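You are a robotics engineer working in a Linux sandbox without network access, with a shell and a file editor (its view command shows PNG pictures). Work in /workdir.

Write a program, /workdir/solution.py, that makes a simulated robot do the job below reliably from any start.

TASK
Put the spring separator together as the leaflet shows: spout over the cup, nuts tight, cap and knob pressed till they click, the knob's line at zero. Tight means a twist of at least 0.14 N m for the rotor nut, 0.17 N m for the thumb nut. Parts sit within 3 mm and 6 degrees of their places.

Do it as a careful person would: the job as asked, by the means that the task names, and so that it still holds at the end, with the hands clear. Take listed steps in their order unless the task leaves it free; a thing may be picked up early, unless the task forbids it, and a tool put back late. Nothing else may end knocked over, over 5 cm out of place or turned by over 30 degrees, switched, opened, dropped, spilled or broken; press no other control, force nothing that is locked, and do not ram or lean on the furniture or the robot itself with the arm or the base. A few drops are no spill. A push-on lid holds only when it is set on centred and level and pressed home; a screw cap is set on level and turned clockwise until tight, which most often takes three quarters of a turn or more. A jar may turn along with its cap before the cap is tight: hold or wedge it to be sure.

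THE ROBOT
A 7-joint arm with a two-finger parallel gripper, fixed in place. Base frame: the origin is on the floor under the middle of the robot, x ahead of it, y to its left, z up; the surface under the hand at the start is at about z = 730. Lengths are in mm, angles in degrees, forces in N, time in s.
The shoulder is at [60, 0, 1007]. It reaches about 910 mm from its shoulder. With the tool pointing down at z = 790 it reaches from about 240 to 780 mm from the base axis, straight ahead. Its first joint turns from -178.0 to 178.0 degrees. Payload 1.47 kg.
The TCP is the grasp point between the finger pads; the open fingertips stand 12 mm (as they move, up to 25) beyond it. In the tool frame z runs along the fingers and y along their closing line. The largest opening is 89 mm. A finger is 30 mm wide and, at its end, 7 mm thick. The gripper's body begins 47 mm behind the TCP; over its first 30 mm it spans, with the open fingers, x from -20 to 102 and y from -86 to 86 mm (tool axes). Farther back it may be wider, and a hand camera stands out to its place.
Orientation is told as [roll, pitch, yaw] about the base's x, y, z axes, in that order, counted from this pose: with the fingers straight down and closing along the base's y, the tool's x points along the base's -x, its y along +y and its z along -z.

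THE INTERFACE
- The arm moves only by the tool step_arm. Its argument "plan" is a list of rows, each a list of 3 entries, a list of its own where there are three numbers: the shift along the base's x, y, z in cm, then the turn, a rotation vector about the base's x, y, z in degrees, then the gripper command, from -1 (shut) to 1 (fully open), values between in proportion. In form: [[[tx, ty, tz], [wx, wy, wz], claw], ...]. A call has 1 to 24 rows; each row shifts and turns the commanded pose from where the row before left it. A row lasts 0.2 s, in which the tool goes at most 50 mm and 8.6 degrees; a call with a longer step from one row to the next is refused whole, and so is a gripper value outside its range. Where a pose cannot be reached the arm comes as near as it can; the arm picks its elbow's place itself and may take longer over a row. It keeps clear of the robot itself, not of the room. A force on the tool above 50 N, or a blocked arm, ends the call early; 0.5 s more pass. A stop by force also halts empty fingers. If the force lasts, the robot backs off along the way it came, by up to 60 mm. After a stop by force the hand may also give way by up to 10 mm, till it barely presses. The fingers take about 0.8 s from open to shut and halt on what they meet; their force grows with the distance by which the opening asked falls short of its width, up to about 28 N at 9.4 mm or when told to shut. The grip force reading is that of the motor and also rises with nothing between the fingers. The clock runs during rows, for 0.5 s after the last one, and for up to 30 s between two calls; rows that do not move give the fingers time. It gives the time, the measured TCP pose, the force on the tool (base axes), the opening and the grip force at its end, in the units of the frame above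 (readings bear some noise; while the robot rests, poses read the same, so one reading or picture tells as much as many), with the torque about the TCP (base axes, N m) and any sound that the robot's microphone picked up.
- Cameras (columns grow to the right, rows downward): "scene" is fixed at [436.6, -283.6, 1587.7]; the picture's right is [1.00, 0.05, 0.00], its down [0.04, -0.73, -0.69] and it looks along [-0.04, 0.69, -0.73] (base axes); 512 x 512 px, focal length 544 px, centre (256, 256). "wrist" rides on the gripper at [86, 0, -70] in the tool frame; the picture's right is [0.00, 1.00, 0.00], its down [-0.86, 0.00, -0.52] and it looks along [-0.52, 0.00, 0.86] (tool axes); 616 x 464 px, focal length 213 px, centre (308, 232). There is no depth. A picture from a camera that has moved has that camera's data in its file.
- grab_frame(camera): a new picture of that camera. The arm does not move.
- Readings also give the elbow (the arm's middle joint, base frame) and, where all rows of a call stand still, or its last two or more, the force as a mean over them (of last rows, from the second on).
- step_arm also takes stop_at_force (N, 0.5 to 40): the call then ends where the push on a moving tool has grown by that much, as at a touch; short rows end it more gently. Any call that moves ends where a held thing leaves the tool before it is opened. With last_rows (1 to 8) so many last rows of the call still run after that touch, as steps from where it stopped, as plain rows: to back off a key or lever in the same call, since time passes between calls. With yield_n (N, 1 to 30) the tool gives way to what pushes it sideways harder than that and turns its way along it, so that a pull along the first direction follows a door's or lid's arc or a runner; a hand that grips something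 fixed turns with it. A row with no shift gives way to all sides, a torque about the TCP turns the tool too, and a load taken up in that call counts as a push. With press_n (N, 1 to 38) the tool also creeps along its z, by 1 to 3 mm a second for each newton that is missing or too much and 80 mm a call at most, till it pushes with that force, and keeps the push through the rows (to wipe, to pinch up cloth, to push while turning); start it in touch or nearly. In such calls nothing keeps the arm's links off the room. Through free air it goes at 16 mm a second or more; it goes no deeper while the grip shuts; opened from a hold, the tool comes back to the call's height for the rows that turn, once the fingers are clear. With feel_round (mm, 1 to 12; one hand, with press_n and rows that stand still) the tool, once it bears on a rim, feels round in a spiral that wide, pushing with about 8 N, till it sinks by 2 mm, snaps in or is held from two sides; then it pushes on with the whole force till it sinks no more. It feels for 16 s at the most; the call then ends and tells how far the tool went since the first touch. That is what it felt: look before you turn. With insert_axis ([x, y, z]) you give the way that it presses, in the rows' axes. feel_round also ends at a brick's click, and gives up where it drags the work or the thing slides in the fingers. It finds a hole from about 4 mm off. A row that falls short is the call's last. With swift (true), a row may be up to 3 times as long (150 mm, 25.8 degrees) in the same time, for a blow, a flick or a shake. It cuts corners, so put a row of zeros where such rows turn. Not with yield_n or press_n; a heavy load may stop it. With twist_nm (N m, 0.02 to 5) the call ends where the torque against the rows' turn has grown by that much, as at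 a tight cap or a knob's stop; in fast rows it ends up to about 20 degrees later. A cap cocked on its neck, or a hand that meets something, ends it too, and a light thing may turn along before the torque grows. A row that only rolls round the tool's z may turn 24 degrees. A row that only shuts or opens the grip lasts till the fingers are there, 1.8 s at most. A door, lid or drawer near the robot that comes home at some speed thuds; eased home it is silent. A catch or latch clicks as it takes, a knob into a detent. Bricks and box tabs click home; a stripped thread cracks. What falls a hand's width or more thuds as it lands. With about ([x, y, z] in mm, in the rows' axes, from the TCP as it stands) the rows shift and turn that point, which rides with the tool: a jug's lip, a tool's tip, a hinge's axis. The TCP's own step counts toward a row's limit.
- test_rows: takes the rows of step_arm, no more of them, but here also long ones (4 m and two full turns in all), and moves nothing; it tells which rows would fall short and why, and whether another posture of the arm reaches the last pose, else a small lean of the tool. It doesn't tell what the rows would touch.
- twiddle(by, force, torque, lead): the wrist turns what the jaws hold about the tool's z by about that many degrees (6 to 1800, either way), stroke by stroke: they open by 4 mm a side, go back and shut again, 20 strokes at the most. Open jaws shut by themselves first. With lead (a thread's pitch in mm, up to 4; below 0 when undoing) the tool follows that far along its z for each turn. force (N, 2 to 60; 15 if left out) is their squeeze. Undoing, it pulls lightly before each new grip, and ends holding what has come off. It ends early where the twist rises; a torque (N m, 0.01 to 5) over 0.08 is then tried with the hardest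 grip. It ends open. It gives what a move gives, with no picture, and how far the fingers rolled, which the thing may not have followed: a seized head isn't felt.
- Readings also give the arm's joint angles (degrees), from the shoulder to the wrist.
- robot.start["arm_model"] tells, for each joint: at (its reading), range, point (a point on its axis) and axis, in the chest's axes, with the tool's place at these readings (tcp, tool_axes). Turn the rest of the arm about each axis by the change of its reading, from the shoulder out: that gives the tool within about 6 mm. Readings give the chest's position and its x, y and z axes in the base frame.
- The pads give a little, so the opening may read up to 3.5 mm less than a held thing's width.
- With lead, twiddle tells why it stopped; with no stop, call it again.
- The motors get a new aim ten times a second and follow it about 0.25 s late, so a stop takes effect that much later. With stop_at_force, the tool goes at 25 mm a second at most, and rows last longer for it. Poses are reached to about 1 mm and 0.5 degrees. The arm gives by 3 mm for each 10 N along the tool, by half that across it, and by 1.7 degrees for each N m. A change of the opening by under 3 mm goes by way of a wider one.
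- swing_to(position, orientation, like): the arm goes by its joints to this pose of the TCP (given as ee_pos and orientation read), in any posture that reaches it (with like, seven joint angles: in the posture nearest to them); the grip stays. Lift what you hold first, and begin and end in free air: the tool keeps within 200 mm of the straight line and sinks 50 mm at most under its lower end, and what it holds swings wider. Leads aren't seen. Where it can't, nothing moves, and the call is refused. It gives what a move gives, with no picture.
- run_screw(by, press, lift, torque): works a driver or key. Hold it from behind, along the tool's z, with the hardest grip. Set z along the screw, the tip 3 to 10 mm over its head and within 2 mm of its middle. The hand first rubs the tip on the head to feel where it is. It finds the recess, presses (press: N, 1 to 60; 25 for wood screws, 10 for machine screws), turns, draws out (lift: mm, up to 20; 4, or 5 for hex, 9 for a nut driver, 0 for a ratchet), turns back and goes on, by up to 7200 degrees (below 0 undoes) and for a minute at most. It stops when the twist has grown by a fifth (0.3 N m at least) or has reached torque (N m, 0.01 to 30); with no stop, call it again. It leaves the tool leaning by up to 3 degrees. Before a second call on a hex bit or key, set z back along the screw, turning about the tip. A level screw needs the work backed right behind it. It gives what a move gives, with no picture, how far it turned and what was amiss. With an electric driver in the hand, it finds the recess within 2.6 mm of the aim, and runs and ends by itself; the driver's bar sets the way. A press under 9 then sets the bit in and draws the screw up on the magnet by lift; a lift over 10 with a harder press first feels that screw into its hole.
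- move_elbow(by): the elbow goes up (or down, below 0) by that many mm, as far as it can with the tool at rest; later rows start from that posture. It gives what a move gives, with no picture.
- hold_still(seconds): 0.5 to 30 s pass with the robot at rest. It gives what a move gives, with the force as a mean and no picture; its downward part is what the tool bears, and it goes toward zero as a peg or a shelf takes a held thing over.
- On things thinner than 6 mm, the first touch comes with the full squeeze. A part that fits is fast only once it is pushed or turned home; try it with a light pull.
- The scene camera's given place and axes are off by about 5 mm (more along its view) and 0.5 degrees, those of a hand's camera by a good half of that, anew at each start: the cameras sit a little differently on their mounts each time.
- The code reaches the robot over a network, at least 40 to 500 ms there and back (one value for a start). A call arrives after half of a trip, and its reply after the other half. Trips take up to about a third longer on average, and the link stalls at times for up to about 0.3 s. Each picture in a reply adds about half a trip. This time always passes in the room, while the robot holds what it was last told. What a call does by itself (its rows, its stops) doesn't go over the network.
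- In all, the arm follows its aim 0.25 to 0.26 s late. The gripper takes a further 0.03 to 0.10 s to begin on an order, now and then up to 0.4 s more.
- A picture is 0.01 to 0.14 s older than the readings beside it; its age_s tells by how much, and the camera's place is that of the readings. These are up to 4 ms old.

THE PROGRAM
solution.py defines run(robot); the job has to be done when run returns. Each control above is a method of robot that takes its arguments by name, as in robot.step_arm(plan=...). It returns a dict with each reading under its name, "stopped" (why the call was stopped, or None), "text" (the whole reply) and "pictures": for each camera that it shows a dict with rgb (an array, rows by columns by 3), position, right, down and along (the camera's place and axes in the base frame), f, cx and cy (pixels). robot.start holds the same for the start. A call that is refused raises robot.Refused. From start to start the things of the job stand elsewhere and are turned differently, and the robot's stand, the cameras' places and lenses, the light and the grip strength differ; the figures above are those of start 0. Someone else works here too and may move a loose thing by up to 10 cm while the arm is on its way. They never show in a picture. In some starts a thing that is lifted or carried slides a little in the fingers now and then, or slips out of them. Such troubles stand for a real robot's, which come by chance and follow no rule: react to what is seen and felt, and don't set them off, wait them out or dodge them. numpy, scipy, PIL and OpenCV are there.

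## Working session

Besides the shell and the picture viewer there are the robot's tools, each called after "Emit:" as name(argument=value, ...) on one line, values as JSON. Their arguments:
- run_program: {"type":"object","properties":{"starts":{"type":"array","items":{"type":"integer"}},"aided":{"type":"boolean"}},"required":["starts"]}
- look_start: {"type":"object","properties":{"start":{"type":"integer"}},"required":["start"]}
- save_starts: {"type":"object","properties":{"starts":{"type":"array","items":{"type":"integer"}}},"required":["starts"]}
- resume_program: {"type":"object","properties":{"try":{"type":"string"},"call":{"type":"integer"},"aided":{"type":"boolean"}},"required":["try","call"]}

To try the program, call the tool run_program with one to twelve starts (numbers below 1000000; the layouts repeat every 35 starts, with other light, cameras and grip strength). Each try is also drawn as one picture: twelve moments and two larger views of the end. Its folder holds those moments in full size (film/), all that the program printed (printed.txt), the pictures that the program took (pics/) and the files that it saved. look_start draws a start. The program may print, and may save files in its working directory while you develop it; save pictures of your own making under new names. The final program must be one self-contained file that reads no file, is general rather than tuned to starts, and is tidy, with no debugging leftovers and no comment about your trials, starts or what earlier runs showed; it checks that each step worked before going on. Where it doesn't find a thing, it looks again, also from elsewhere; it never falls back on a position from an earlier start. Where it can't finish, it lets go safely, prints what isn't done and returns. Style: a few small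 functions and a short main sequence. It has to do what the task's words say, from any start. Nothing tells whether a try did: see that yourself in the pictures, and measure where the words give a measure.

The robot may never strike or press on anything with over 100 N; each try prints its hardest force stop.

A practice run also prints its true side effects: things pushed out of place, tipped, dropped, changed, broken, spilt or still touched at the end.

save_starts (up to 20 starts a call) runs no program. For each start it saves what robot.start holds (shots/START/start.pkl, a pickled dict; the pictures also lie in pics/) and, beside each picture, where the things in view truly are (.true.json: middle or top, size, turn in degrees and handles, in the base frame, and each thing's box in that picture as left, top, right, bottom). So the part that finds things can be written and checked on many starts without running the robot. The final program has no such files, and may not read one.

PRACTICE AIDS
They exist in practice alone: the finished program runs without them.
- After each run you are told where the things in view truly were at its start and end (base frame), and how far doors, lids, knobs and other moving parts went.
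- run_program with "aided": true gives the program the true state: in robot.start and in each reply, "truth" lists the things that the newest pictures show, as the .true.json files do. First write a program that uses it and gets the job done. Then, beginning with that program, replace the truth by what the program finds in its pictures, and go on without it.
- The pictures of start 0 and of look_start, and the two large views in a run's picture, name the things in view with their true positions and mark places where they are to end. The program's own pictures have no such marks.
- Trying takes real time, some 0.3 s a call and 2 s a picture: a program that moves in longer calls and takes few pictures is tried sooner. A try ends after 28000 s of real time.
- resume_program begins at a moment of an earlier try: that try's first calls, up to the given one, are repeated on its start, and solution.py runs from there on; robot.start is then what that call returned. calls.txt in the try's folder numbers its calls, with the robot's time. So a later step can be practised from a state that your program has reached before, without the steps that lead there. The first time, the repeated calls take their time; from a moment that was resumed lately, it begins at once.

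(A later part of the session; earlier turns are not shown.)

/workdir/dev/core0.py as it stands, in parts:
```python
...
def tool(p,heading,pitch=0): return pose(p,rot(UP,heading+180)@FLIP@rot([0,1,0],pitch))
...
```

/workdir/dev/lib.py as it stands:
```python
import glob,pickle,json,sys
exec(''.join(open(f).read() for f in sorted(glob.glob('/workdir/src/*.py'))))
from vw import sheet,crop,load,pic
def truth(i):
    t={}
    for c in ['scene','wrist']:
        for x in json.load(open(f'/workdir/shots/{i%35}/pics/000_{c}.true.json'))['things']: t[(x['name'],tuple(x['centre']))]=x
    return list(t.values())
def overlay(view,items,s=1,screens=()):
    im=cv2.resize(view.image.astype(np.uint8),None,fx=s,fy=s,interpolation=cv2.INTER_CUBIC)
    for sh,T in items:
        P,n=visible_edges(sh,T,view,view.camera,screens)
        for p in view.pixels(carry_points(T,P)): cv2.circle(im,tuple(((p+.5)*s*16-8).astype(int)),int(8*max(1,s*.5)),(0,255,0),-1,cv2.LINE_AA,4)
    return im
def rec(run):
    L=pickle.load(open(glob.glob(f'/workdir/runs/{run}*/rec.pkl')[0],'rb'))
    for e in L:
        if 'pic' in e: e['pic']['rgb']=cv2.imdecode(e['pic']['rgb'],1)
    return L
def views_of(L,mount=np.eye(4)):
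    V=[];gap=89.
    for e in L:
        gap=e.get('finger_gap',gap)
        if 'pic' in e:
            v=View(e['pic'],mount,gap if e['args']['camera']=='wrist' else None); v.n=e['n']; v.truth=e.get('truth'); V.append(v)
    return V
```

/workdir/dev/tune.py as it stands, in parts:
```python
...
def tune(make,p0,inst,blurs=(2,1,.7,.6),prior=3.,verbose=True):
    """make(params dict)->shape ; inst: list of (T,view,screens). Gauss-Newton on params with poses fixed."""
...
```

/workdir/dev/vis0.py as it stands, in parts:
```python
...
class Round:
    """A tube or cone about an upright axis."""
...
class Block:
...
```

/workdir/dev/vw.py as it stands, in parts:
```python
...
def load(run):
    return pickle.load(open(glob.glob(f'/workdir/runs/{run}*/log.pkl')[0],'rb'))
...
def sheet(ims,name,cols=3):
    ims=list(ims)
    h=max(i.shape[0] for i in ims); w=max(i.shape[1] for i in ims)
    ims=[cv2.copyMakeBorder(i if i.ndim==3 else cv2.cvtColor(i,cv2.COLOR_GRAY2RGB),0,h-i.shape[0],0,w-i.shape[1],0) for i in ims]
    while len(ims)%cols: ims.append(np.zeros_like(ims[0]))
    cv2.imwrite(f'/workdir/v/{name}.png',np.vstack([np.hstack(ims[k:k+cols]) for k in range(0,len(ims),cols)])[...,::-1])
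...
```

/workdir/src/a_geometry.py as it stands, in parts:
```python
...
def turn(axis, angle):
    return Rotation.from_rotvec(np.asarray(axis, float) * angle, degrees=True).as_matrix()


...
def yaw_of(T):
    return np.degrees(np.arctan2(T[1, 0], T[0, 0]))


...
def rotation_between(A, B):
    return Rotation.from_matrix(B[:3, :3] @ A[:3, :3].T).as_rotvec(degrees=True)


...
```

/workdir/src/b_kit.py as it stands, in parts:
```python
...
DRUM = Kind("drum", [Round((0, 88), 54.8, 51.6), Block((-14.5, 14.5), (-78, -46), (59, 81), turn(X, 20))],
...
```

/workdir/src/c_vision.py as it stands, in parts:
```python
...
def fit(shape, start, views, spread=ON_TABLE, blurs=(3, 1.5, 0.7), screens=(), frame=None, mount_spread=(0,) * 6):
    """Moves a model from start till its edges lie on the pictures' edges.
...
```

View /workdir/v/a.png

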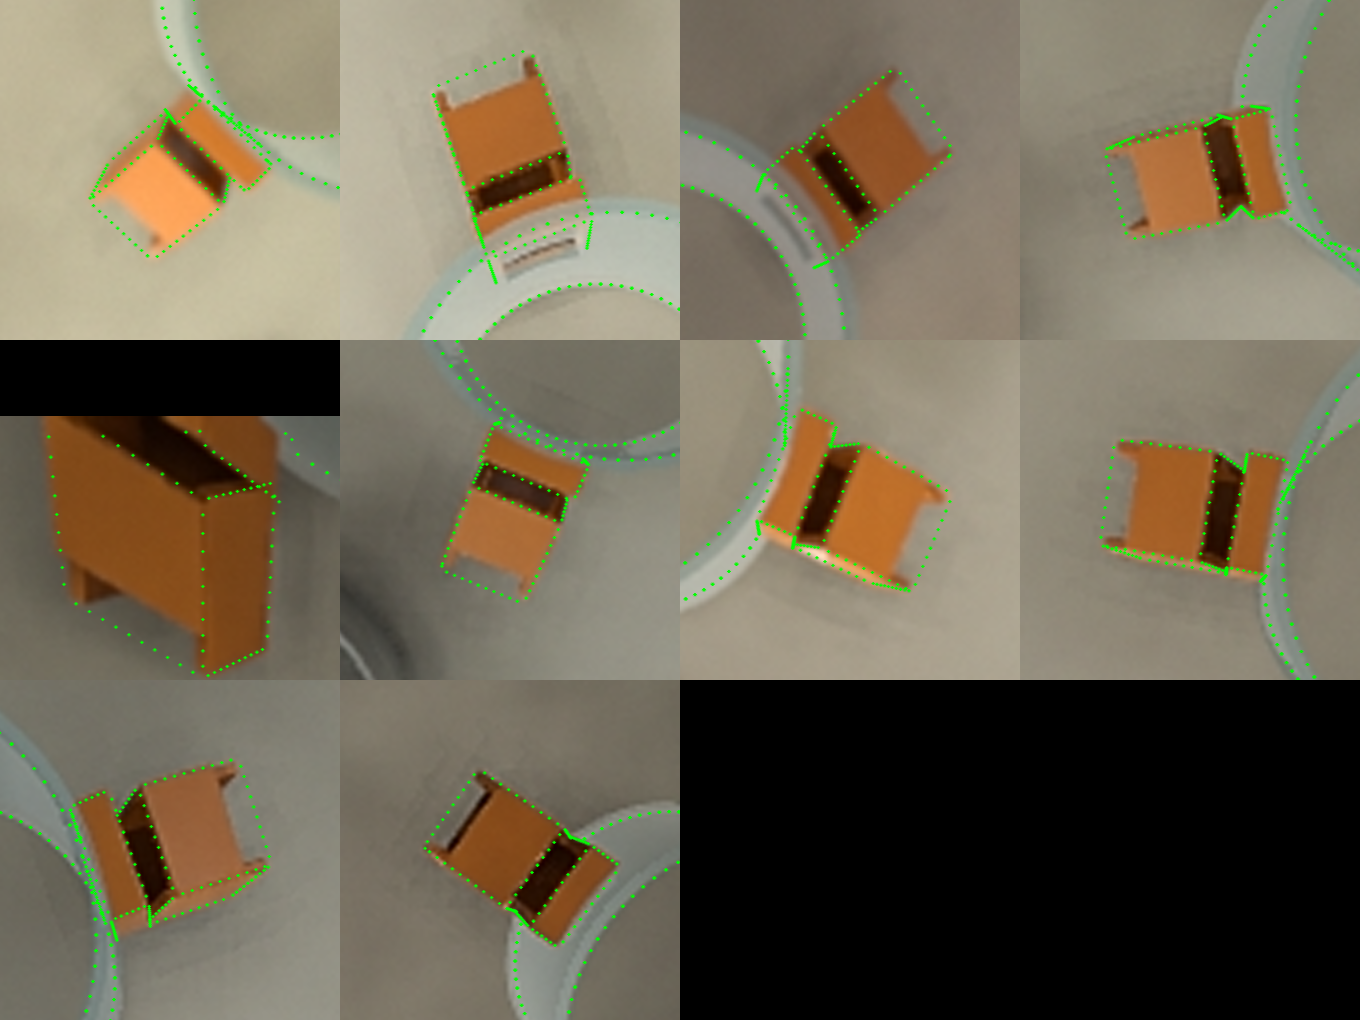

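```bash
cd /workdir && python3 - <<'EOF'
p='src/b_kit.py'; s=open(p).read()
s=s.replace('''[Round((0, 88), 54.8, 51.6), Block((-14.5, 14.5), (-78, -46), (59, 81), turn(X, 20))],''','''[Round((0, 88), 54.6, 51.6), Block((-13.3, 13.3), (-70.6, -41), (60.7, 86.4), turn(X, 22)),
                     Block((-13.5, 13.5), (-63.2, -53), (36, 70), rims="tv")],''')
open(p,'w').write(s)
EOF
cd dev && python3 - <<'EOF'
from tune import *
L=rec('009'); s=pickle.load(open('../runs/008_start0/state_a.pkl','rb'))
V={v.n:v for v in views_of(L,s['mount'])}
st=pickle.load(open('../runs/009_start0/state_liner0.pkl','rb')); T=[T for n,T,d in st['parts'] if n=='drum'][0]
f=fit(DRUM.shape,T,[V[101],V[103]],(3,3,0,0,0,3),(3,2,1,.7)); print(f.score,(inv(T)@f.pose)[:3,3],yaw_of(inv(T)@f.pose)); T=f.pose
g=fit(DRUM.shape,T,[V[106]],(5,5,1,2,2,6),(4,3,2,1,.7)); print(g.score,(inv(T)@g.pose)[:3,3],rotation_between(T,g.pose))
H=inv(V[106].tool)@g.pose; I=[(T,V[101],[]),(T,V[103],[]),(g.pose,V[106],[])]
for n in (109,111,114):
    h=fit(DRUM.shape,V[n].tool@H,[V[n]],(3,3,3,2,2,4),(3,2,1,.7)); print(n,h.score,(inv(V[n].tool@H)@h.pose)[:3,3].round(2),rotation_between(V[n].tool@H,h.pose).round(2)); I.append((h.pose,V[n],[]))
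tune(lambda p:[Round((p['z0'],p['h']),(p['R0'],p['R']),(p['r0'],p['r']))],dict(z0=0,h=88,R0=54.5,R=54.5,r0=51.5,r=51.5),I,blurs=(.7,.6,.5))
ims=[overlay(V[n],[(DRUM.shape,U)],3)[500:1170,230:1030] for n,U in ((106,g.pose),(111,I[4][0]))]
ims+=[cv2.resize(V[n].image.astype(np.uint8),None,fx=3,fy=3,interpolation=cv2.INTER_CUBIC)[500:1170,230:1030] for n in (106,111)]
sheet(ims,'a',2)
EOF
```

```text
0.4003835029415982 [-0.09613914 -0.28342071  0.        ] 0.6874509769842667
0.3991173327728427 [-5.38080846 -0.1686586   1.01909867] [0.00208602 0.91699337 0.1543039 ]
109 0.3931676330067627 [-0.3   0.53  0.04] [ 0.54 -0.25  1.74]
111 0.4091407233970075 [-0.31  0.45 -0.1 ] [ 0.66 -0.27 -0.77]
114 0.36490154187428187 [-0.35  0.35 -1.82] [ 1.12 -0.72 -1.78]
z0=1.66±0.19 h=87.88±0.03 R0=54.79±0.04 R=54.65±0.02 r0=50.98±0.08 r=51.90±0.02 score 0.39 1512
```

View /workdir/v/a.png

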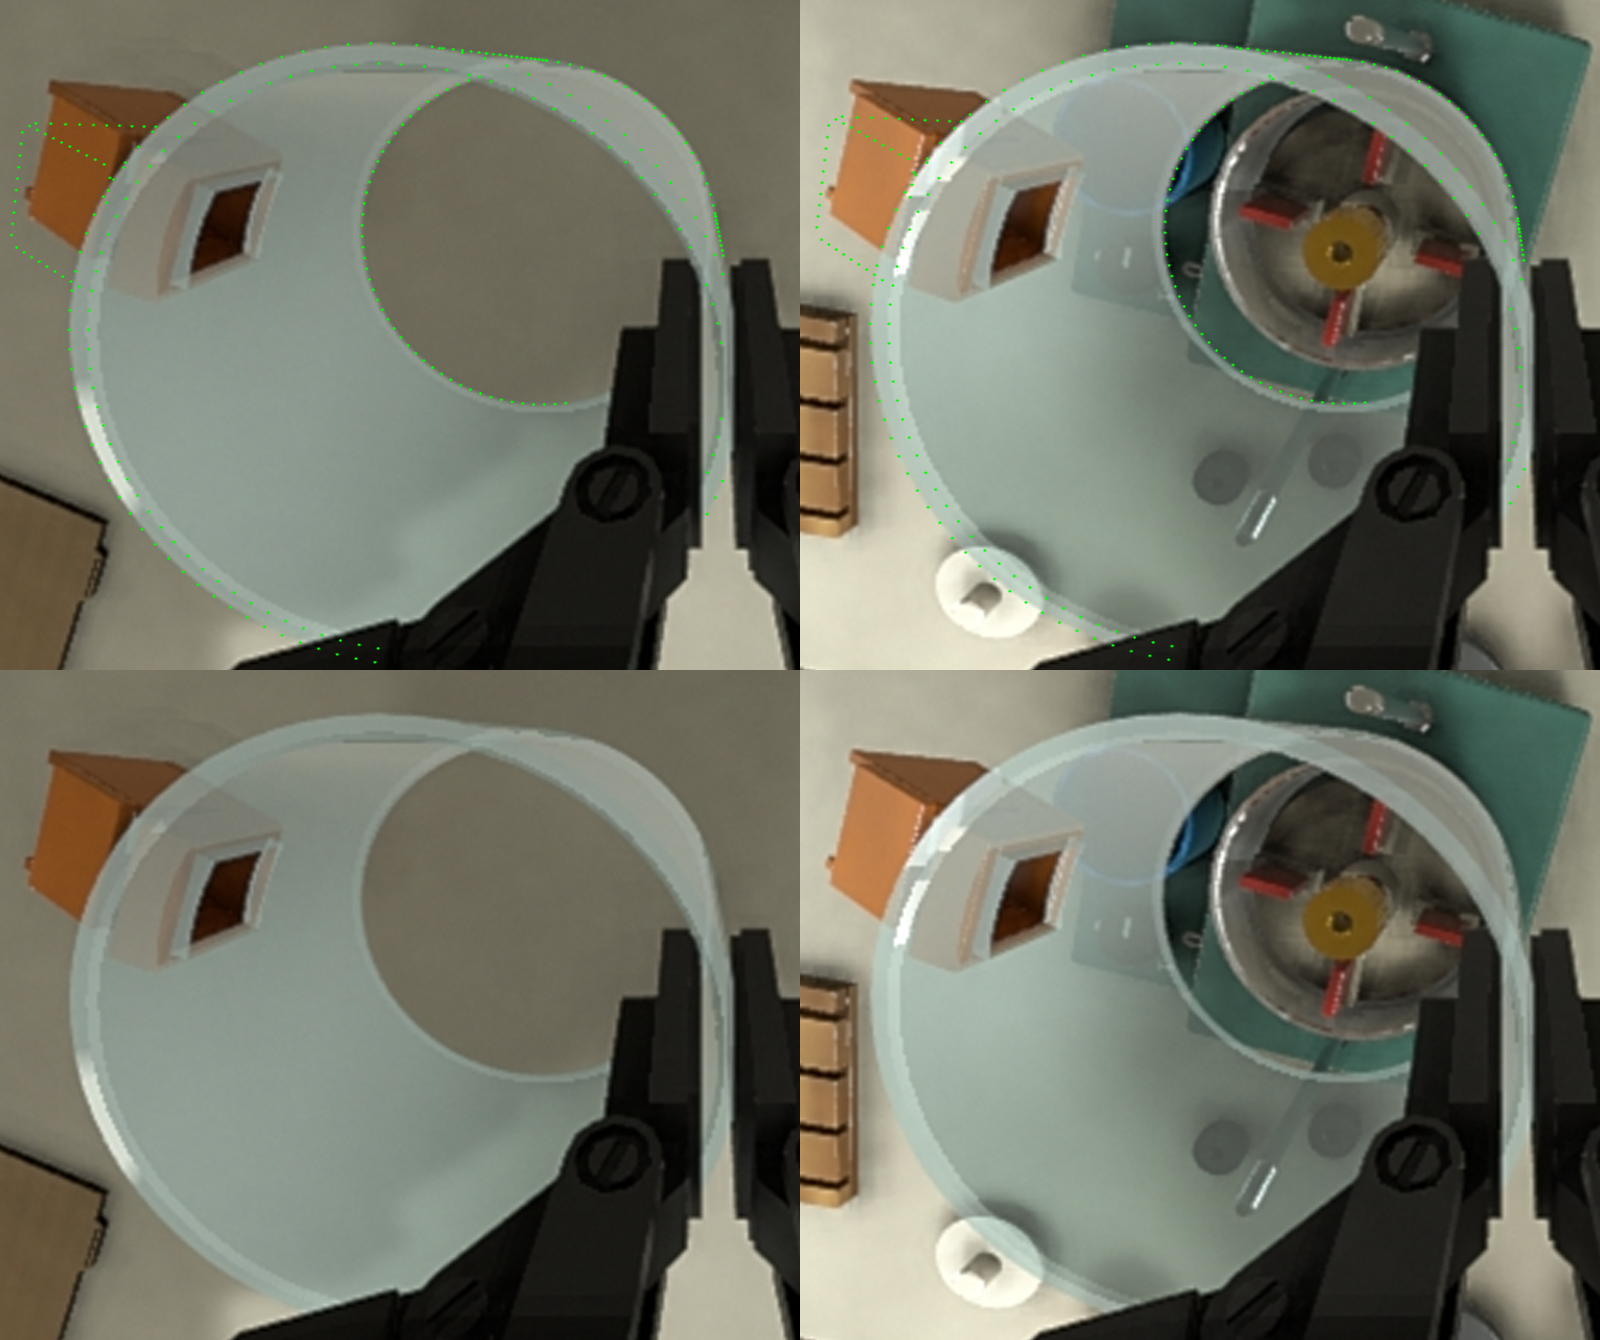

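```bash
cd /workdir; ls; ls src dev; wc -l src/*.py
```

```text
dev
pics
runs
shots
solution.py
src
start0
v
dev:
base0.pkl
bases.pkl
build.sh
common.py
core0.py
data.py
e4.py
e5.py
e6.py
explore1.py
explore2.py
explore3.py
lib.py
lib0.py
m1.py
m2.py
m3.py
m4.py
m5.py
meas.py
plan_test.py
rec.py
t1.py
tune.py
vis0.py
vw.py

src:
a_geometry.py
b_kit.py
c_vision.py
e_arm.py
f_plan.py
g_job.py
  187 src/a_geometry.py
   74 src/b_kit.py
  148 src/c_vision.py
  105 src/e_arm.py
   67 src/f_plan.py
  136 src/g_job.py
  717 total
```

```bash
cd /workdir; cat src/a_geometry.py src/b_kit.py
```

```text
"""Puts the spring separator together in the order of its leaflet.

Every thing is known as a small solid model whose edges are fitted to the hand camera's pictures.
Lengths are in mm and angles in degrees. Poses are 4 x 4 matrices in the robot's base frame.
"""
from dataclasses import dataclass
from itertools import product

import cv2
import numpy as np
from numpy.linalg import inv, norm
from scipy.spatial.transform import Rotation


class Trouble(Exception):
    """A step did not work out."""


# ---------------------------------------------------------------- poses

X, Y, UP = np.eye(3)
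TOOL_DOWN = np.diag([-1.0, 1.0, -1.0])


def turn(axis, angle):
    return Rotation.from_rotvec(np.asarray(axis, float) * angle, degrees=True).as_matrix()


def pose(place=(0, 0, 0), axes=np.eye(3)):
    T = np.eye(4)
    T[:3, :3], T[:3, 3] = axes, place
    return T


def upright(x, y, z, yaw=0.0):
    return pose((x, y, z), turn(UP, yaw))


def nudge(six):
    return pose(six[:3], turn(six[3:6], 1))


def raised(T, dz):
    return pose(UP * dz) @ T


def tool_pose(place, heading, pitch=0.0):
    """Fingers down, the camera's side toward heading; pitch swings the fingers that way too."""
    return pose(place, turn(UP, heading + 180) @ TOOL_DOWN @ turn(Y, pitch))


def carry_points(T, points):
    return np.asarray(points, float) @ T[:3, :3].T + T[:3, 3]


def unit(angle):
    a = np.radians(angle)
    return np.stack([np.cos(a), np.sin(a), 0 * a], -1)


def wrap(angle, period=360):
    return (angle + period / 2) % period - period / 2


def yaw_of(T):
    return np.degrees(np.arctan2(T[1, 0], T[0, 0]))


def tilt_of(T):
    return np.degrees(np.arccos(min(1.0, abs(T[2, 2]))))


def apart(A, B):
    return norm(A[:2, 3] - B[:2, 3])


def rotation_between(A, B):
    return Rotation.from_matrix(B[:3, :3] @ A[:3, :3].T).as_rotvec(degrees=True)


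# ---------------------------------------------------------------- solids
# A solid tells which points are inside it. It lists the edges that a camera sees, and the lines that
# cover its skin, as rows of point and tangent.

def line(a, b):
    a, b = np.array(a, float), np.array(b, float)
    count = int(2 + 1.1 * norm(b - a) ** 0.62)
    along = (np.arange(count) + 0.8) / (count + 0.6)
    return np.c_[a + along[:, None] * (b - a), np.tile((b - a) / norm(b - a), (count, 1))]


def arc(centre, radius, start=0.0, span=360.0):
    count = max(2, int((14 + 1.6 * radius) * span / 360))
    out = unit(start + span * (np.arange(count) + 0.5) / count)
    return np.c_[centre + radius * out, np.cross(UP, out)]


class Round:
    """An upright tube or cone; rims names the circles that show (b: bottom, t: top)."""

    def __init__(self, z, radius, bore=0.0, at=(0, 0), rims="bt"):
        self.z, self.at, self.rims = z, np.array([*at, 0.0]), rims
        self.radius, self.bore = np.resize(radius, 2), np.resize(bore, 2)

    def inside(self, P):
        r, z = np.hypot(P[..., 0] - self.at[0], P[..., 1] - self.at[1]), P[..., 2]
        return ((z > self.z[0]) & (z < self.z[1]) & (r < np.interp(z, self.z, self.radius) - 0.15)
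                & (r >= np.interp(z, self.z, self.bore) * 1.005))

    def edges(self, eye):
        found = [arc(self.at + UP * self.z[k], r) for k in (0, 1) if "bt"[k] in self.rims
                 for r in (self.radius[k], self.bore[k]) if r]
        e, height = eye - self.at, self.z[1] - self.z[0]
        graze = (self.radius[0] + np.diff(self.radius)[0] * (e[2] - self.z[0]) / height) / (norm(e[:2]) + 1e-6)
        if abs(graze) < 1 and height > 4.5:
            for side in (-1, 1):
                out = unit(np.degrees(np.arctan2(e[1], e[0]) + side * np.arccos(graze)))
                found.append(line(*(self.at + out * r + UP * z for r, z in zip(self.radius, self.z))))
        return found

    def skin(self):
        levels = np.linspace(*self.z, 2 + int(np.ptp(self.z) / 8))
        return [arc(self.at + UP * z, np.interp(z, self.z, self.radius)) for z in levels]


class Block:
    """A box; rims names the edges that show (b: bottom, t: top, v: upright)."""

    def __init__(self, x, y, z, axes=np.eye(3), rims="btv", solid=True):
        self.low, self.high = np.array([x, y, z], float).T
        self.axes, self.solid = axes, solid
        corners = [(x[0], y[0]), (x[1], y[0]), (x[1], y[1]), (x[0], y[1])]
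        self.frame = [(kind, line(axes @ a, axes @ b)) for p, q in zip(corners, corners[1:] + corners[:1])
                      for kind, a, b in (("b", (*p, z[0]), (*q, z[0])), ("t", (*p, z[1]), (*q, z[1])),
                                         ("v", (*p, z[0]), (*p, z[1])))]
        self.lines = [edge for kind, edge in self.frame if kind in rims]

    def inside(self, P):
        Q = P @ self.axes
        return ((Q > self.low + 0.1) & (Q < self.high - 0.1)).all(-1) & self.solid

    def edges(self, eye):
        return self.lines

    def skin(self):
        return [edge for _, edge in self.frame]


class Lozenge:
    """A plate stretched over a big circle and two small ones at either side of it."""

    def __init__(self, z, radius, ear, span):
        self.z, self.radius, self.tip = z, radius, span + ear
        angle = np.degrees(np.arccos((radius - ear) / span))
        self.normal, top = unit(angle), UP * z[1]
        self.lines = []
        for half in (0, 180):
            ear_at = top + span * unit(half)
            self.lines += [arc(top, radius, half + angle, 180 - 2 * angle), arc(ear_at, ear, half - angle, 2 * angle)]
            self.lines += [line(top + radius * n, ear_at + ear * n) for n in unit(half + np.array([-angle, angle]))]

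    def inside(self, P):
        Q = abs(P)
        return ((P[..., 2] > self.z[0]) & (P[..., 2] < self.z[1]) & (Q @ self.normal < self.radius - 0.3)
                & (Q[..., 0] < self.tip - 1) & (Q[..., 1] < self.radius - 1))

    def edges(self, eye):
        return self.lines

    def skin(self):
        return self.lines


def edges_of(shape, eye):
    return np.vstack([edge for solid in shape for edge in solid.edges(eye)])


def skin_of(shape):
    return np.vstack([edge for solid in shape for edge in solid.skin()])[:, :3]


def hidden_by(shape, points, eye, steps=np.geomspace(0.6, 190, 48)):
    length = norm(eye - points, axis=1)[:, None]
    rays = points[:, None] + ((eye - points) / length)[:, None] * np.minimum(steps, length)[..., None]
    return np.any([solid.inside(rays).any(1) for solid in shape], 0)


# ---------------------------------------------------------------- the kit
# The base's frame lies on the table under the spindle: x along the tie rods, -y toward the cup.
# A part's frame lies in the middle of its underside.

TABLE_Z = 730.0
RODS = (-68.0, 68.0)
QUARTERS = (0, 90, 180, 270)
BASE = [Block((-87, 87), (-65.3, 65), (0, 48.2), rims="tv"), Block((-87, 87), (-137.1, -60), (0, 14.5), rims="t"),
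        Round((48, 51.9), 47.25, rims="t"), *(Round((54, 156), 2.85, at=(x, 0), rims="") for x in RODS),
        Round((52, 61.5), 7.6, rims=""), Block((-5, 5), (-5, 5), (62, 86), rims="v"), Round((86, 99), 2.9, rims="")]
REST = [Block((-15.6, 15.6), (-61.8, 61.8), (0, 11.6), rims="t")]
LEAFLET = np.array([(x, 200 + 0.35 * z, z) for x in range(-230, 231, 10) for z in range(0, 301, 10)])


@dataclass(frozen=True)
class Grip:
    """A way to hold a part.

    width: what lies between the pads; spare: how much wider they open; low: the least height of the
    fingertips on the part; side: how far the pinched wall is from the part's axis.
    """
    width: float
    spare: float
    low: float
    side: float = 0.0
    headings: tuple = tuple(range(0, 360, 15))


@dataclass(frozen=True)
class Kind:
    """ways: in how many turns the part looks alike; sink: how far it slides home over its seat."""
    name: str
    shape: list
    grips: list
    seats: list
    sink: float
    ways: int = 24


def wall_grips(width, low, radius):
    return [Grip(width, 16, low, side) for side in (-radius, radius)]


KNOB = Kind("knob", [Round((0, 15.8), 12.1)], [Grip(24.2, 12, 3)], [upright(60, -104, 16)], 10, ways=1)
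CUP = Kind("cup", [Round((0, 40), (23, 27.3), (0, 24.8))], [Grip(54, 12, 24)], [upright(0, -102.2, 16)], 6)
SPACER = Kind("spacer", [Round((0, 10), 13.6, 8.3)], [Grip(27.2, 12, 1.5)], [upright(0, 0, 53)], 47)
ROTOR = Kind("rotor", [
    Round((0, 4.5), 44.05, rims="t"), Round((4.5, 26), 12.5, rims="t"),
    Block((-4.9, 4.9), (-4.9, 4.9), (25, 26), rims="t", solid=False),
    *(Block((18.3, 42.6), (-5, 5), (4.5, 13.6), turn(UP, a), "t") for a in QUARTERS),
    *(Block((21.3, 39.6), (-2.1, 2.1), (5, 13.6), turn(UP, a), "t", False) for a in QUARTERS)],
    [Grip(25, 12, 15)], [upright(0, 0, 63)], 37, ways=4)
ROTOR_NUT = Kind("rotor nut", [Round((5.2, 22), 11.9), Round((21, 22), 3.4, rims="t"), Round((0, 5.2), 7.5, rims="")],
                 [Grip(23.8, 12, 8)], [upright(0, 0, 89)], 11)
PADDLE = Kind("paddle", [Block((-8.6, 8.6), (-1.95, 1.95), (0, 27.8))],
              [Grip(3.9, 9, 15, headings=(0, 180)), Grip(17.6, 4, 21, headings=(90, 270))],
              [upright(*(30.5 * unit(a))[:2], 67.5, a) for a in QUARTERS], 9, ways=2)
LINER = Kind("liner", [Round((0, 40), 50.25, 48.1)], wall_grips(2.2, 27, 49.2), [upright(0, 0, 50)], 62)
DRUM = Kind("drum", [Round((0, 88), 54.6, 51.6), Block((-13.3, 13.3), (-70.6, -41), (60.7, 86.4), turn(X, 22)),
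                     Block((-13.5, 13.5), (-63.2, -53), (36, 70), rims="tv")],
            wall_grips(3.2, 64, 53.2), [upright(0, 0, 50)], 62, ways=1)
LID = Kind("lid", [Lozenge((6, 10.5), 56.7, 10.5, 68), Round((10.5, 29), 21.1, 14.75, rims="t"),
                   *(Round((10, 10.9), 3.2, at=(x, 0), rims="t") for x in RODS)],
           [Grip(42.2, 12, 13)], [upright(0, 0, 132)], 20, ways=2)
THUMB_NUT = Kind("thumb nut", [Round((5.6, 16), 12.3), Round((15, 16), 3, rims="t"), Round((0, 5.6), 8, rims="")],
                 [Grip(24.6, 12, 4)], [upright(x, 0, 142.5) for x in RODS], 16)
HOPPER = Kind("hopper", [Round((38.5, 52), 28, 25.1, rims="t"), Round((18, 38.5), (17, 28), rims=""),
                         Round((13.8, 16.8), 19.2), Round((0, 13.8), 13.7, rims="")],
              [Grip(56, 12, 37)], [upright(0, 0, 147.2)], 14)
CAP = Kind("cap", [Round((6, 8.95), 28.6, rims="t"), Round((8.95, 24), 7.5, rims="t")],
           [Grip(15, 12, 10.5)], [upright(0, 0, 193.2)], 6)
KINDS = (KNOB, CUP, SPACER, ROTOR, ROTOR_NUT, PADDLE, LINER, DRUM, LID, THUMB_NUT, HOPPER, CAP)
```

```bash
cd /workdir; cat src/c_vision.py src/e_arm.py
```

```text
# ---------------------------------------------------------------- seeing

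CAMERA_IN_TOOL = pose((86.37, 0, -69.93), np.array([[0, 1, 0], [-0.85584, 0, -0.51724], [-0.51724, 0, 0.85584]]).T)
ON_TABLE = (6, 6, 0, 0, 0, 8)


class View:
    """A picture with its camera's pose; mount corrects the pose that is given with it."""

    def __init__(self, picture, mount=np.eye(4), gap=None):
        axes = Rotation.from_matrix(np.c_[picture["right"], picture["down"], picture["along"]]).as_matrix()
        self.given = pose(picture["position"], axes)
        self.camera, self.tool = self.given @ mount, self.given @ inv(CAMERA_IN_TOOL)
        self.focal, self.centre = picture["f"], np.array([picture["cx"], picture["cy"]]) - 0.5
        self.image = picture["rgb"].astype(np.float32)
        self.free = np.zeros(self.image.shape[:2], np.uint8)
        self.free[3:-3, 3:-3] = 1
        if gap is not None:
            self.blank_hand(gap / 2, mount)

    def blank_hand(self, half, mount):
        tip = fingertip(2 * half)
        self.free[388:] = 0
        for side in (-1, 1):
            for x, y, z in ((15.7, (half - 0.7, half + 8.5), (tip - 38, tip)), (17, (half, half + 17), (-30, tip - 19)),
                            (15, (half + 8, half + 30), (-50, tip - 42))):
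                corners = [(a, side * b, c) for a in (-x, x) for b in y for c in z]
                outline = self.pixels(corners, CAMERA_IN_TOOL @ mount)
                cv2.fillConvexPoly(self.free, cv2.convexHull(outline.round().astype(np.int32)), 0)

    def pixels(self, points, camera=None):
        Q = carry_points(inv(self.camera if camera is None else camera), points)
        return self.centre + self.focal * Q[..., :2] / np.maximum(Q[..., 2:], 1)

    def on_level(self, uv, z):
        ray = self.camera[:3, :3] @ np.r_[(uv - self.centre) / self.focal, 1]
        return self.camera[:3, 3] + ray * (z - self.camera[2, 3]) / ray[2]

    def sees(self, uv):
        return self.sample(uv, self.free, cv2.INTER_NEAREST) > 0

    def sample(self, uv, image=None, how=cv2.INTER_CUBIC):
        image = self.image if image is None else image
        grid = uv.astype(np.float32).reshape(-1, uv.shape[-2], 2)
        values = cv2.remap(image, grid, None, how, borderMode=cv2.BORDER_REPLICATE)
        return values.reshape(uv.shape[:-1] + image.shape[2:])

    def steps_across(self, uv, normals, width):
        """Along each normal: where the colour changes fastest, and how strongly (0 to 1)."""
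        offsets = np.arange(-width - 1, width + 1.01, 0.5)
        tangents = normals[:, ::-1] * [1, -1]
        profile = sum(self.sample((uv + k * tangents)[:, None] + offsets[:, None] * normals[:, None])
                      for k in (-1, 0, 1)) / 3
        slope = norm(profile[:, 2:] - profile[:, :-2], axis=2) / (profile[:, 1:-1].mean(2) + 40)
        a, b, c = slope[:, :-2], slope[:, 1:-1], slope[:, 2:]
        peak = (b > a) & (b >= c)
        places = offsets[2:-2] + peak * 0.25 * (a - c) / np.minimum(a - 2 * b + c, -1e-9)
        return places, peak * b ** 2 / (b ** 2 + 0.01) * (0.5 + 0.5 * b / (b + 0.3))


def visible_edges(shape, T, view, camera, screens=()):
    """The model's edge points that this view shows, with their normals in the picture."""
    eye = (inv(T) @ camera)[:3, 3]
    edges = edges_of(shape, eye)
    edges = edges[view.sees(view.pixels(carry_points(T, edges[:, :3]), camera))]
    for other, U in [(shape, T), *screens]:
        edges = edges[~hidden_by(other, carry_points(inv(U) @ T, edges[:, :3]), (inv(U) @ camera)[:3, 3])]
    uv, ahead = (view.pixels(carry_points(T, edges[:, :3] + k * edges[:, 3:]), camera) for k in (0, 0.1))
    return edges[:, :3], (ahead - uv)[:, ::-1] * [1, -1] / (norm(ahead - uv, axis=1)[:, None] + 1e-9)


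@dataclass
class Fit:
    pose: np.ndarray
    score: float
    points: int
    mount: np.ndarray


def fit(shape, start, views, spread=ON_TABLE, blurs=(3, 1.5, 0.7), screens=(), frame=None, mount_spread=(0,) * 6):
    """Moves a model from start till its edges lie on the pictures' edges.

    spread is how far it may be off along and about the axes of frame (its own, if none is given),
    mount_spread the same for the camera on its mount; blurs are the match widths in pixels.
    """
    frame = start if frame is None else frame
    spread = np.r_[spread, mount_spread].astype(float)
    free, state = np.flatnonzero(spread), np.zeros(12)

    def poses(s):
        return frame @ nudge(s[:6]) @ inv(frame) @ start, nudge(s[6:])

    def project(s):
        T, mount = poses(s)
        return [view.pixels(carry_points(T, P), view.camera @ mount) for view, P, _ in seen]

    for blur in blurs:
        T, mount = poses(state)
        seen = [(view, *visible_edges(shape, T, view, view.camera @ mount, screens)) for view in views]
        seen = [entry for entry in seen if len(entry[1])]
        if not seen:
            return Fit(T, 0.0, 0, mount)
        uv, normals = project(state), np.vstack([entry[2] for entry in seen])
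        places, strength = map(np.vstack, zip(*(view.steps_across(at, n, np.ceil(2 + 2 * blur))
                                                for (view, _, n), at in zip(seen, uv))))
        slopes = np.stack([((np.vstack(project(state + 0.02 * e)) - np.vstack(uv)) * normals).sum(1) / 0.02
                           for e in np.eye(12)[free]], 1)
        step = np.zeros(len(free))
        for _ in range(12):
            match = strength * np.exp(-0.5 * ((places - (slopes @ step)[:, None]) / blur) ** 2)
            total = match.sum(1)
            weight, target = total / (total + 0.25) / blur ** 2, (match * places).sum(1) / (total + 1e-9)
            step = np.linalg.solve(slopes.T @ (slopes * weight[:, None]) + np.diag(spread[free] ** -2),
                                   slopes.T @ (weight * target) - state[free] / spread[free] ** 2)
        state[free] += step
    T, mount = poses(state)
    return Fit(T, match.max(1).mean(), len(match), mount)


def guess_base(view):
    """The base's rough pose from its green top faces, or None."""
    logs = np.log(cv2.GaussianBlur(view.image, (0, 0), 0.8) + 8)
    red, green, blue = (logs - np.median(logs[view.free > 0], axis=0)).transpose(2, 0, 1)
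    teal = ((green - red > 0.13) & (blue - green < 0.75 * (green - red)) & (blue > red)).astype(np.uint8) & view.free
    count, _, stats, centres = cv2.connectedComponentsWithStats(cv2.dilate(teal, np.ones((3, 3))))
    x, y = np.mgrid[-80:81:16, -130:61:14].reshape(2, -1)
    faces = np.c_[x, y, np.where(y > -65, 48, 14)]
    green_at = faces[(np.hypot(x, y) > 52) & (np.hypot(x, y + 104) > 34)]
    outside = np.vstack(Block((-96, 96), (-146, 74), (0, 20), rims="t").lines)[:, :3]
    other_at = np.vstack([faces[np.hypot(x, y) < 42], outside])
    shifts = np.mgrid[-60:61:5, -60:61:5, 0:1].reshape(3, -1).T
    best = (0.45, None)
    for blob in 1 + np.argsort(-stats[1:, cv2.CC_STAT_AREA])[:2]:
        middle = view.on_level(centres[blob], TABLE_Z + 30)
        for yaw in range(0, 360, 5):
            T = upright(*(middle + 36 * unit(yaw + 90))[:2], TABLE_Z, yaw)
            on, off = (view.sample(view.pixels(shifts[:, None] + carry_points(T, P)), teal, cv2.INTER_NEAREST).mean(1)
                       for P in (green_at, other_at))
            k = (on - off).argmax()
            best = max(best, (on[k] - off[k], pose(shifts[k]) @ T), key=lambda entry: entry[0])
    return best[1]


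def fingertip(gap):
    """How far the fingertips stand beyond the TCP at this opening."""
    return np.interp(gap, (0, 20, 36, 53, 71, 89), (24.5, 24.7, 24, 22, 18.2, 12))


# ---------------------------------------------------------------- the arm

FULL_GAP = 89.2
MAX_TWIST = 150


class Arm:
    def __init__(self, robot):
        self.robot, self.claw, self.mount = robot, 1.0, np.eye(4)
        self.take(robot.start)
        model = robot.start["arm_model"]
        joints = np.array(model["point"])
        self.shoulder = np.array(robot.start["chest position"]) + joints[1]
        self.span = norm(joints[3] - joints[1]) + norm(joints[5] - joints[3])
        hand, along = np.array(model["tcp"]) - joints[5], np.array(model["axis"][6])
        self.hand_length, self.wrist_offset = abs(hand @ along), norm(np.cross(hand, along))

    def take(self, reading):
        self.reading, self.gap = reading, reading["finger_gap"]
        axes = Rotation.from_euler("xyz", reading["orientation"], degrees=True).as_matrix()
        self.tool = pose(reading["ee_pos"], axes @ TOOL_DOWN)
        return reading

    def look(self):
        view = View(self.robot.grab_frame(camera="wrist")["pictures"]["wrist"], self.mount, self.gap)
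        self.tool = view.tool
        return view

    def bearing(self, place):
        return np.degrees(np.arctan2(*(place - self.shoulder)[1::-1]))

    def twist(self, T):
        return wrap(yaw_of(T) - self.bearing(T[:3, 3]))

    def slack(self, T):
        """How much farther the arm could stretch at this pose."""
        flange = T[:3, 3] - self.hand_length * T[:3, 2] - self.shoulder
        return self.span - np.hypot(flange @ T[:3, 2], norm(np.cross(flange, T[:3, 2])) - self.wrist_offset)

    def reaches(self, T, margin=8):
        return margin < self.slack(T) < 440 and abs(self.twist(T)) < MAX_TWIST

    def within_reach(self, T):
        """The pose itself, or the same place with the tool leaning outward as far as it must."""
        outward = unit(self.bearing(T[:3, 3]))
        while self.slack(T) < 4:
            if T[:3, 2] @ outward < 0.8:
                T = pose(T[:3, 3], turn(np.cross(outward, UP), 0.5) @ T[:3, :3])
            else:
                T = pose(-3 * outward) @ T
        return T

    def pointing_at(self, point, distance, twist=0, lean=0):
        """A pose from which the tool points at a spot, leaning outward as far as the reach needs."""
        bearing = self.bearing(point)
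        for lean in range(lean, 61, 4):
            axes = turn(unit(bearing - 90), lean) @ tool_pose(point, bearing + twist)[:3, :3]
            T = pose(point - distance * axes[:, 2], axes)
            if self.slack(T) > 15:
                break
        return self.within_reach(T)

    def arc(self, A, B):
        """Poses from A to B that swing round the shoulder and never wind the wrist past its stop."""
        def polar(T):
            yaw = yaw_of(T)
            lean = Rotation.from_matrix(turn(UP, -yaw - 180) @ T[:3, :3] @ TOOL_DOWN).as_rotvec(degrees=True)
            return np.r_[self.bearing(T[:3, 3]), norm((T[:3, 3] - self.shoulder)[:2]), T[2, 3], self.twist(T), lean]

        a, b = polar(A), polar(B)
        path = []
        for bearing, radius, z, twist, *lean in np.linspace(a, b, 13):
            place = np.r_[(self.shoulder + radius * unit(bearing))[:2], z]
            path.append(self.within_reach(pose(place, turn(UP, bearing + twist + 180) @ turn(lean, 1) @ TOOL_DOWN)))
        return path

    def step(self, rows, **options):
        """Runs rows of (shift in mm, rotation vector), in as many calls as it takes."""
        plan = [[[float(v) / 10 for v in shift], [float(v) for v in spin], self.claw] for shift, spin in rows]
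        for first in range(0, len(plan), 24):
            if self.take(self.robot.step_arm(plan=plan[first:first + 24], **options))["stopped"]:
                break
        return self.reading

    def follow(self, path, speed=150, settle=2, **options):
        """Goes through the poses at up to speed (mm/s), easing in and out of each leg."""
        rows, last = [], self.tool
        for T in path:
            shift, spin = T[:3, 3] - last[:3, 3], rotation_between(last, T)
            count = max(1, int(np.ceil(max(norm(shift) / (0.2 * speed), norm(spin) / 8.3))))
            rows += [(shift / count, spin / count)] * count
            last = T
        return self.step(rows + [(np.zeros(3), np.zeros(3))] * settle, **options)

    def open_to(self, gap, rows=3):
        self.claw = float(np.clip(2 * gap / FULL_GAP - 1, -1, 1))
        return self.step([(np.zeros(3), np.zeros(3))] * rows)

    def raise_elbow(self):
        """Brings the elbow back over the line from shoulder to hand, if it has wandered to the side."""
        wrist = self.tool[:3, 3] - self.hand_length * self.tool[:3, 2]
        if abs((self.reading["elbow"] - self.shoulder) @ unit(self.bearing(wrist) + 90)) > 25:
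            self.take(self.robot.move_elbow(by=100))
```

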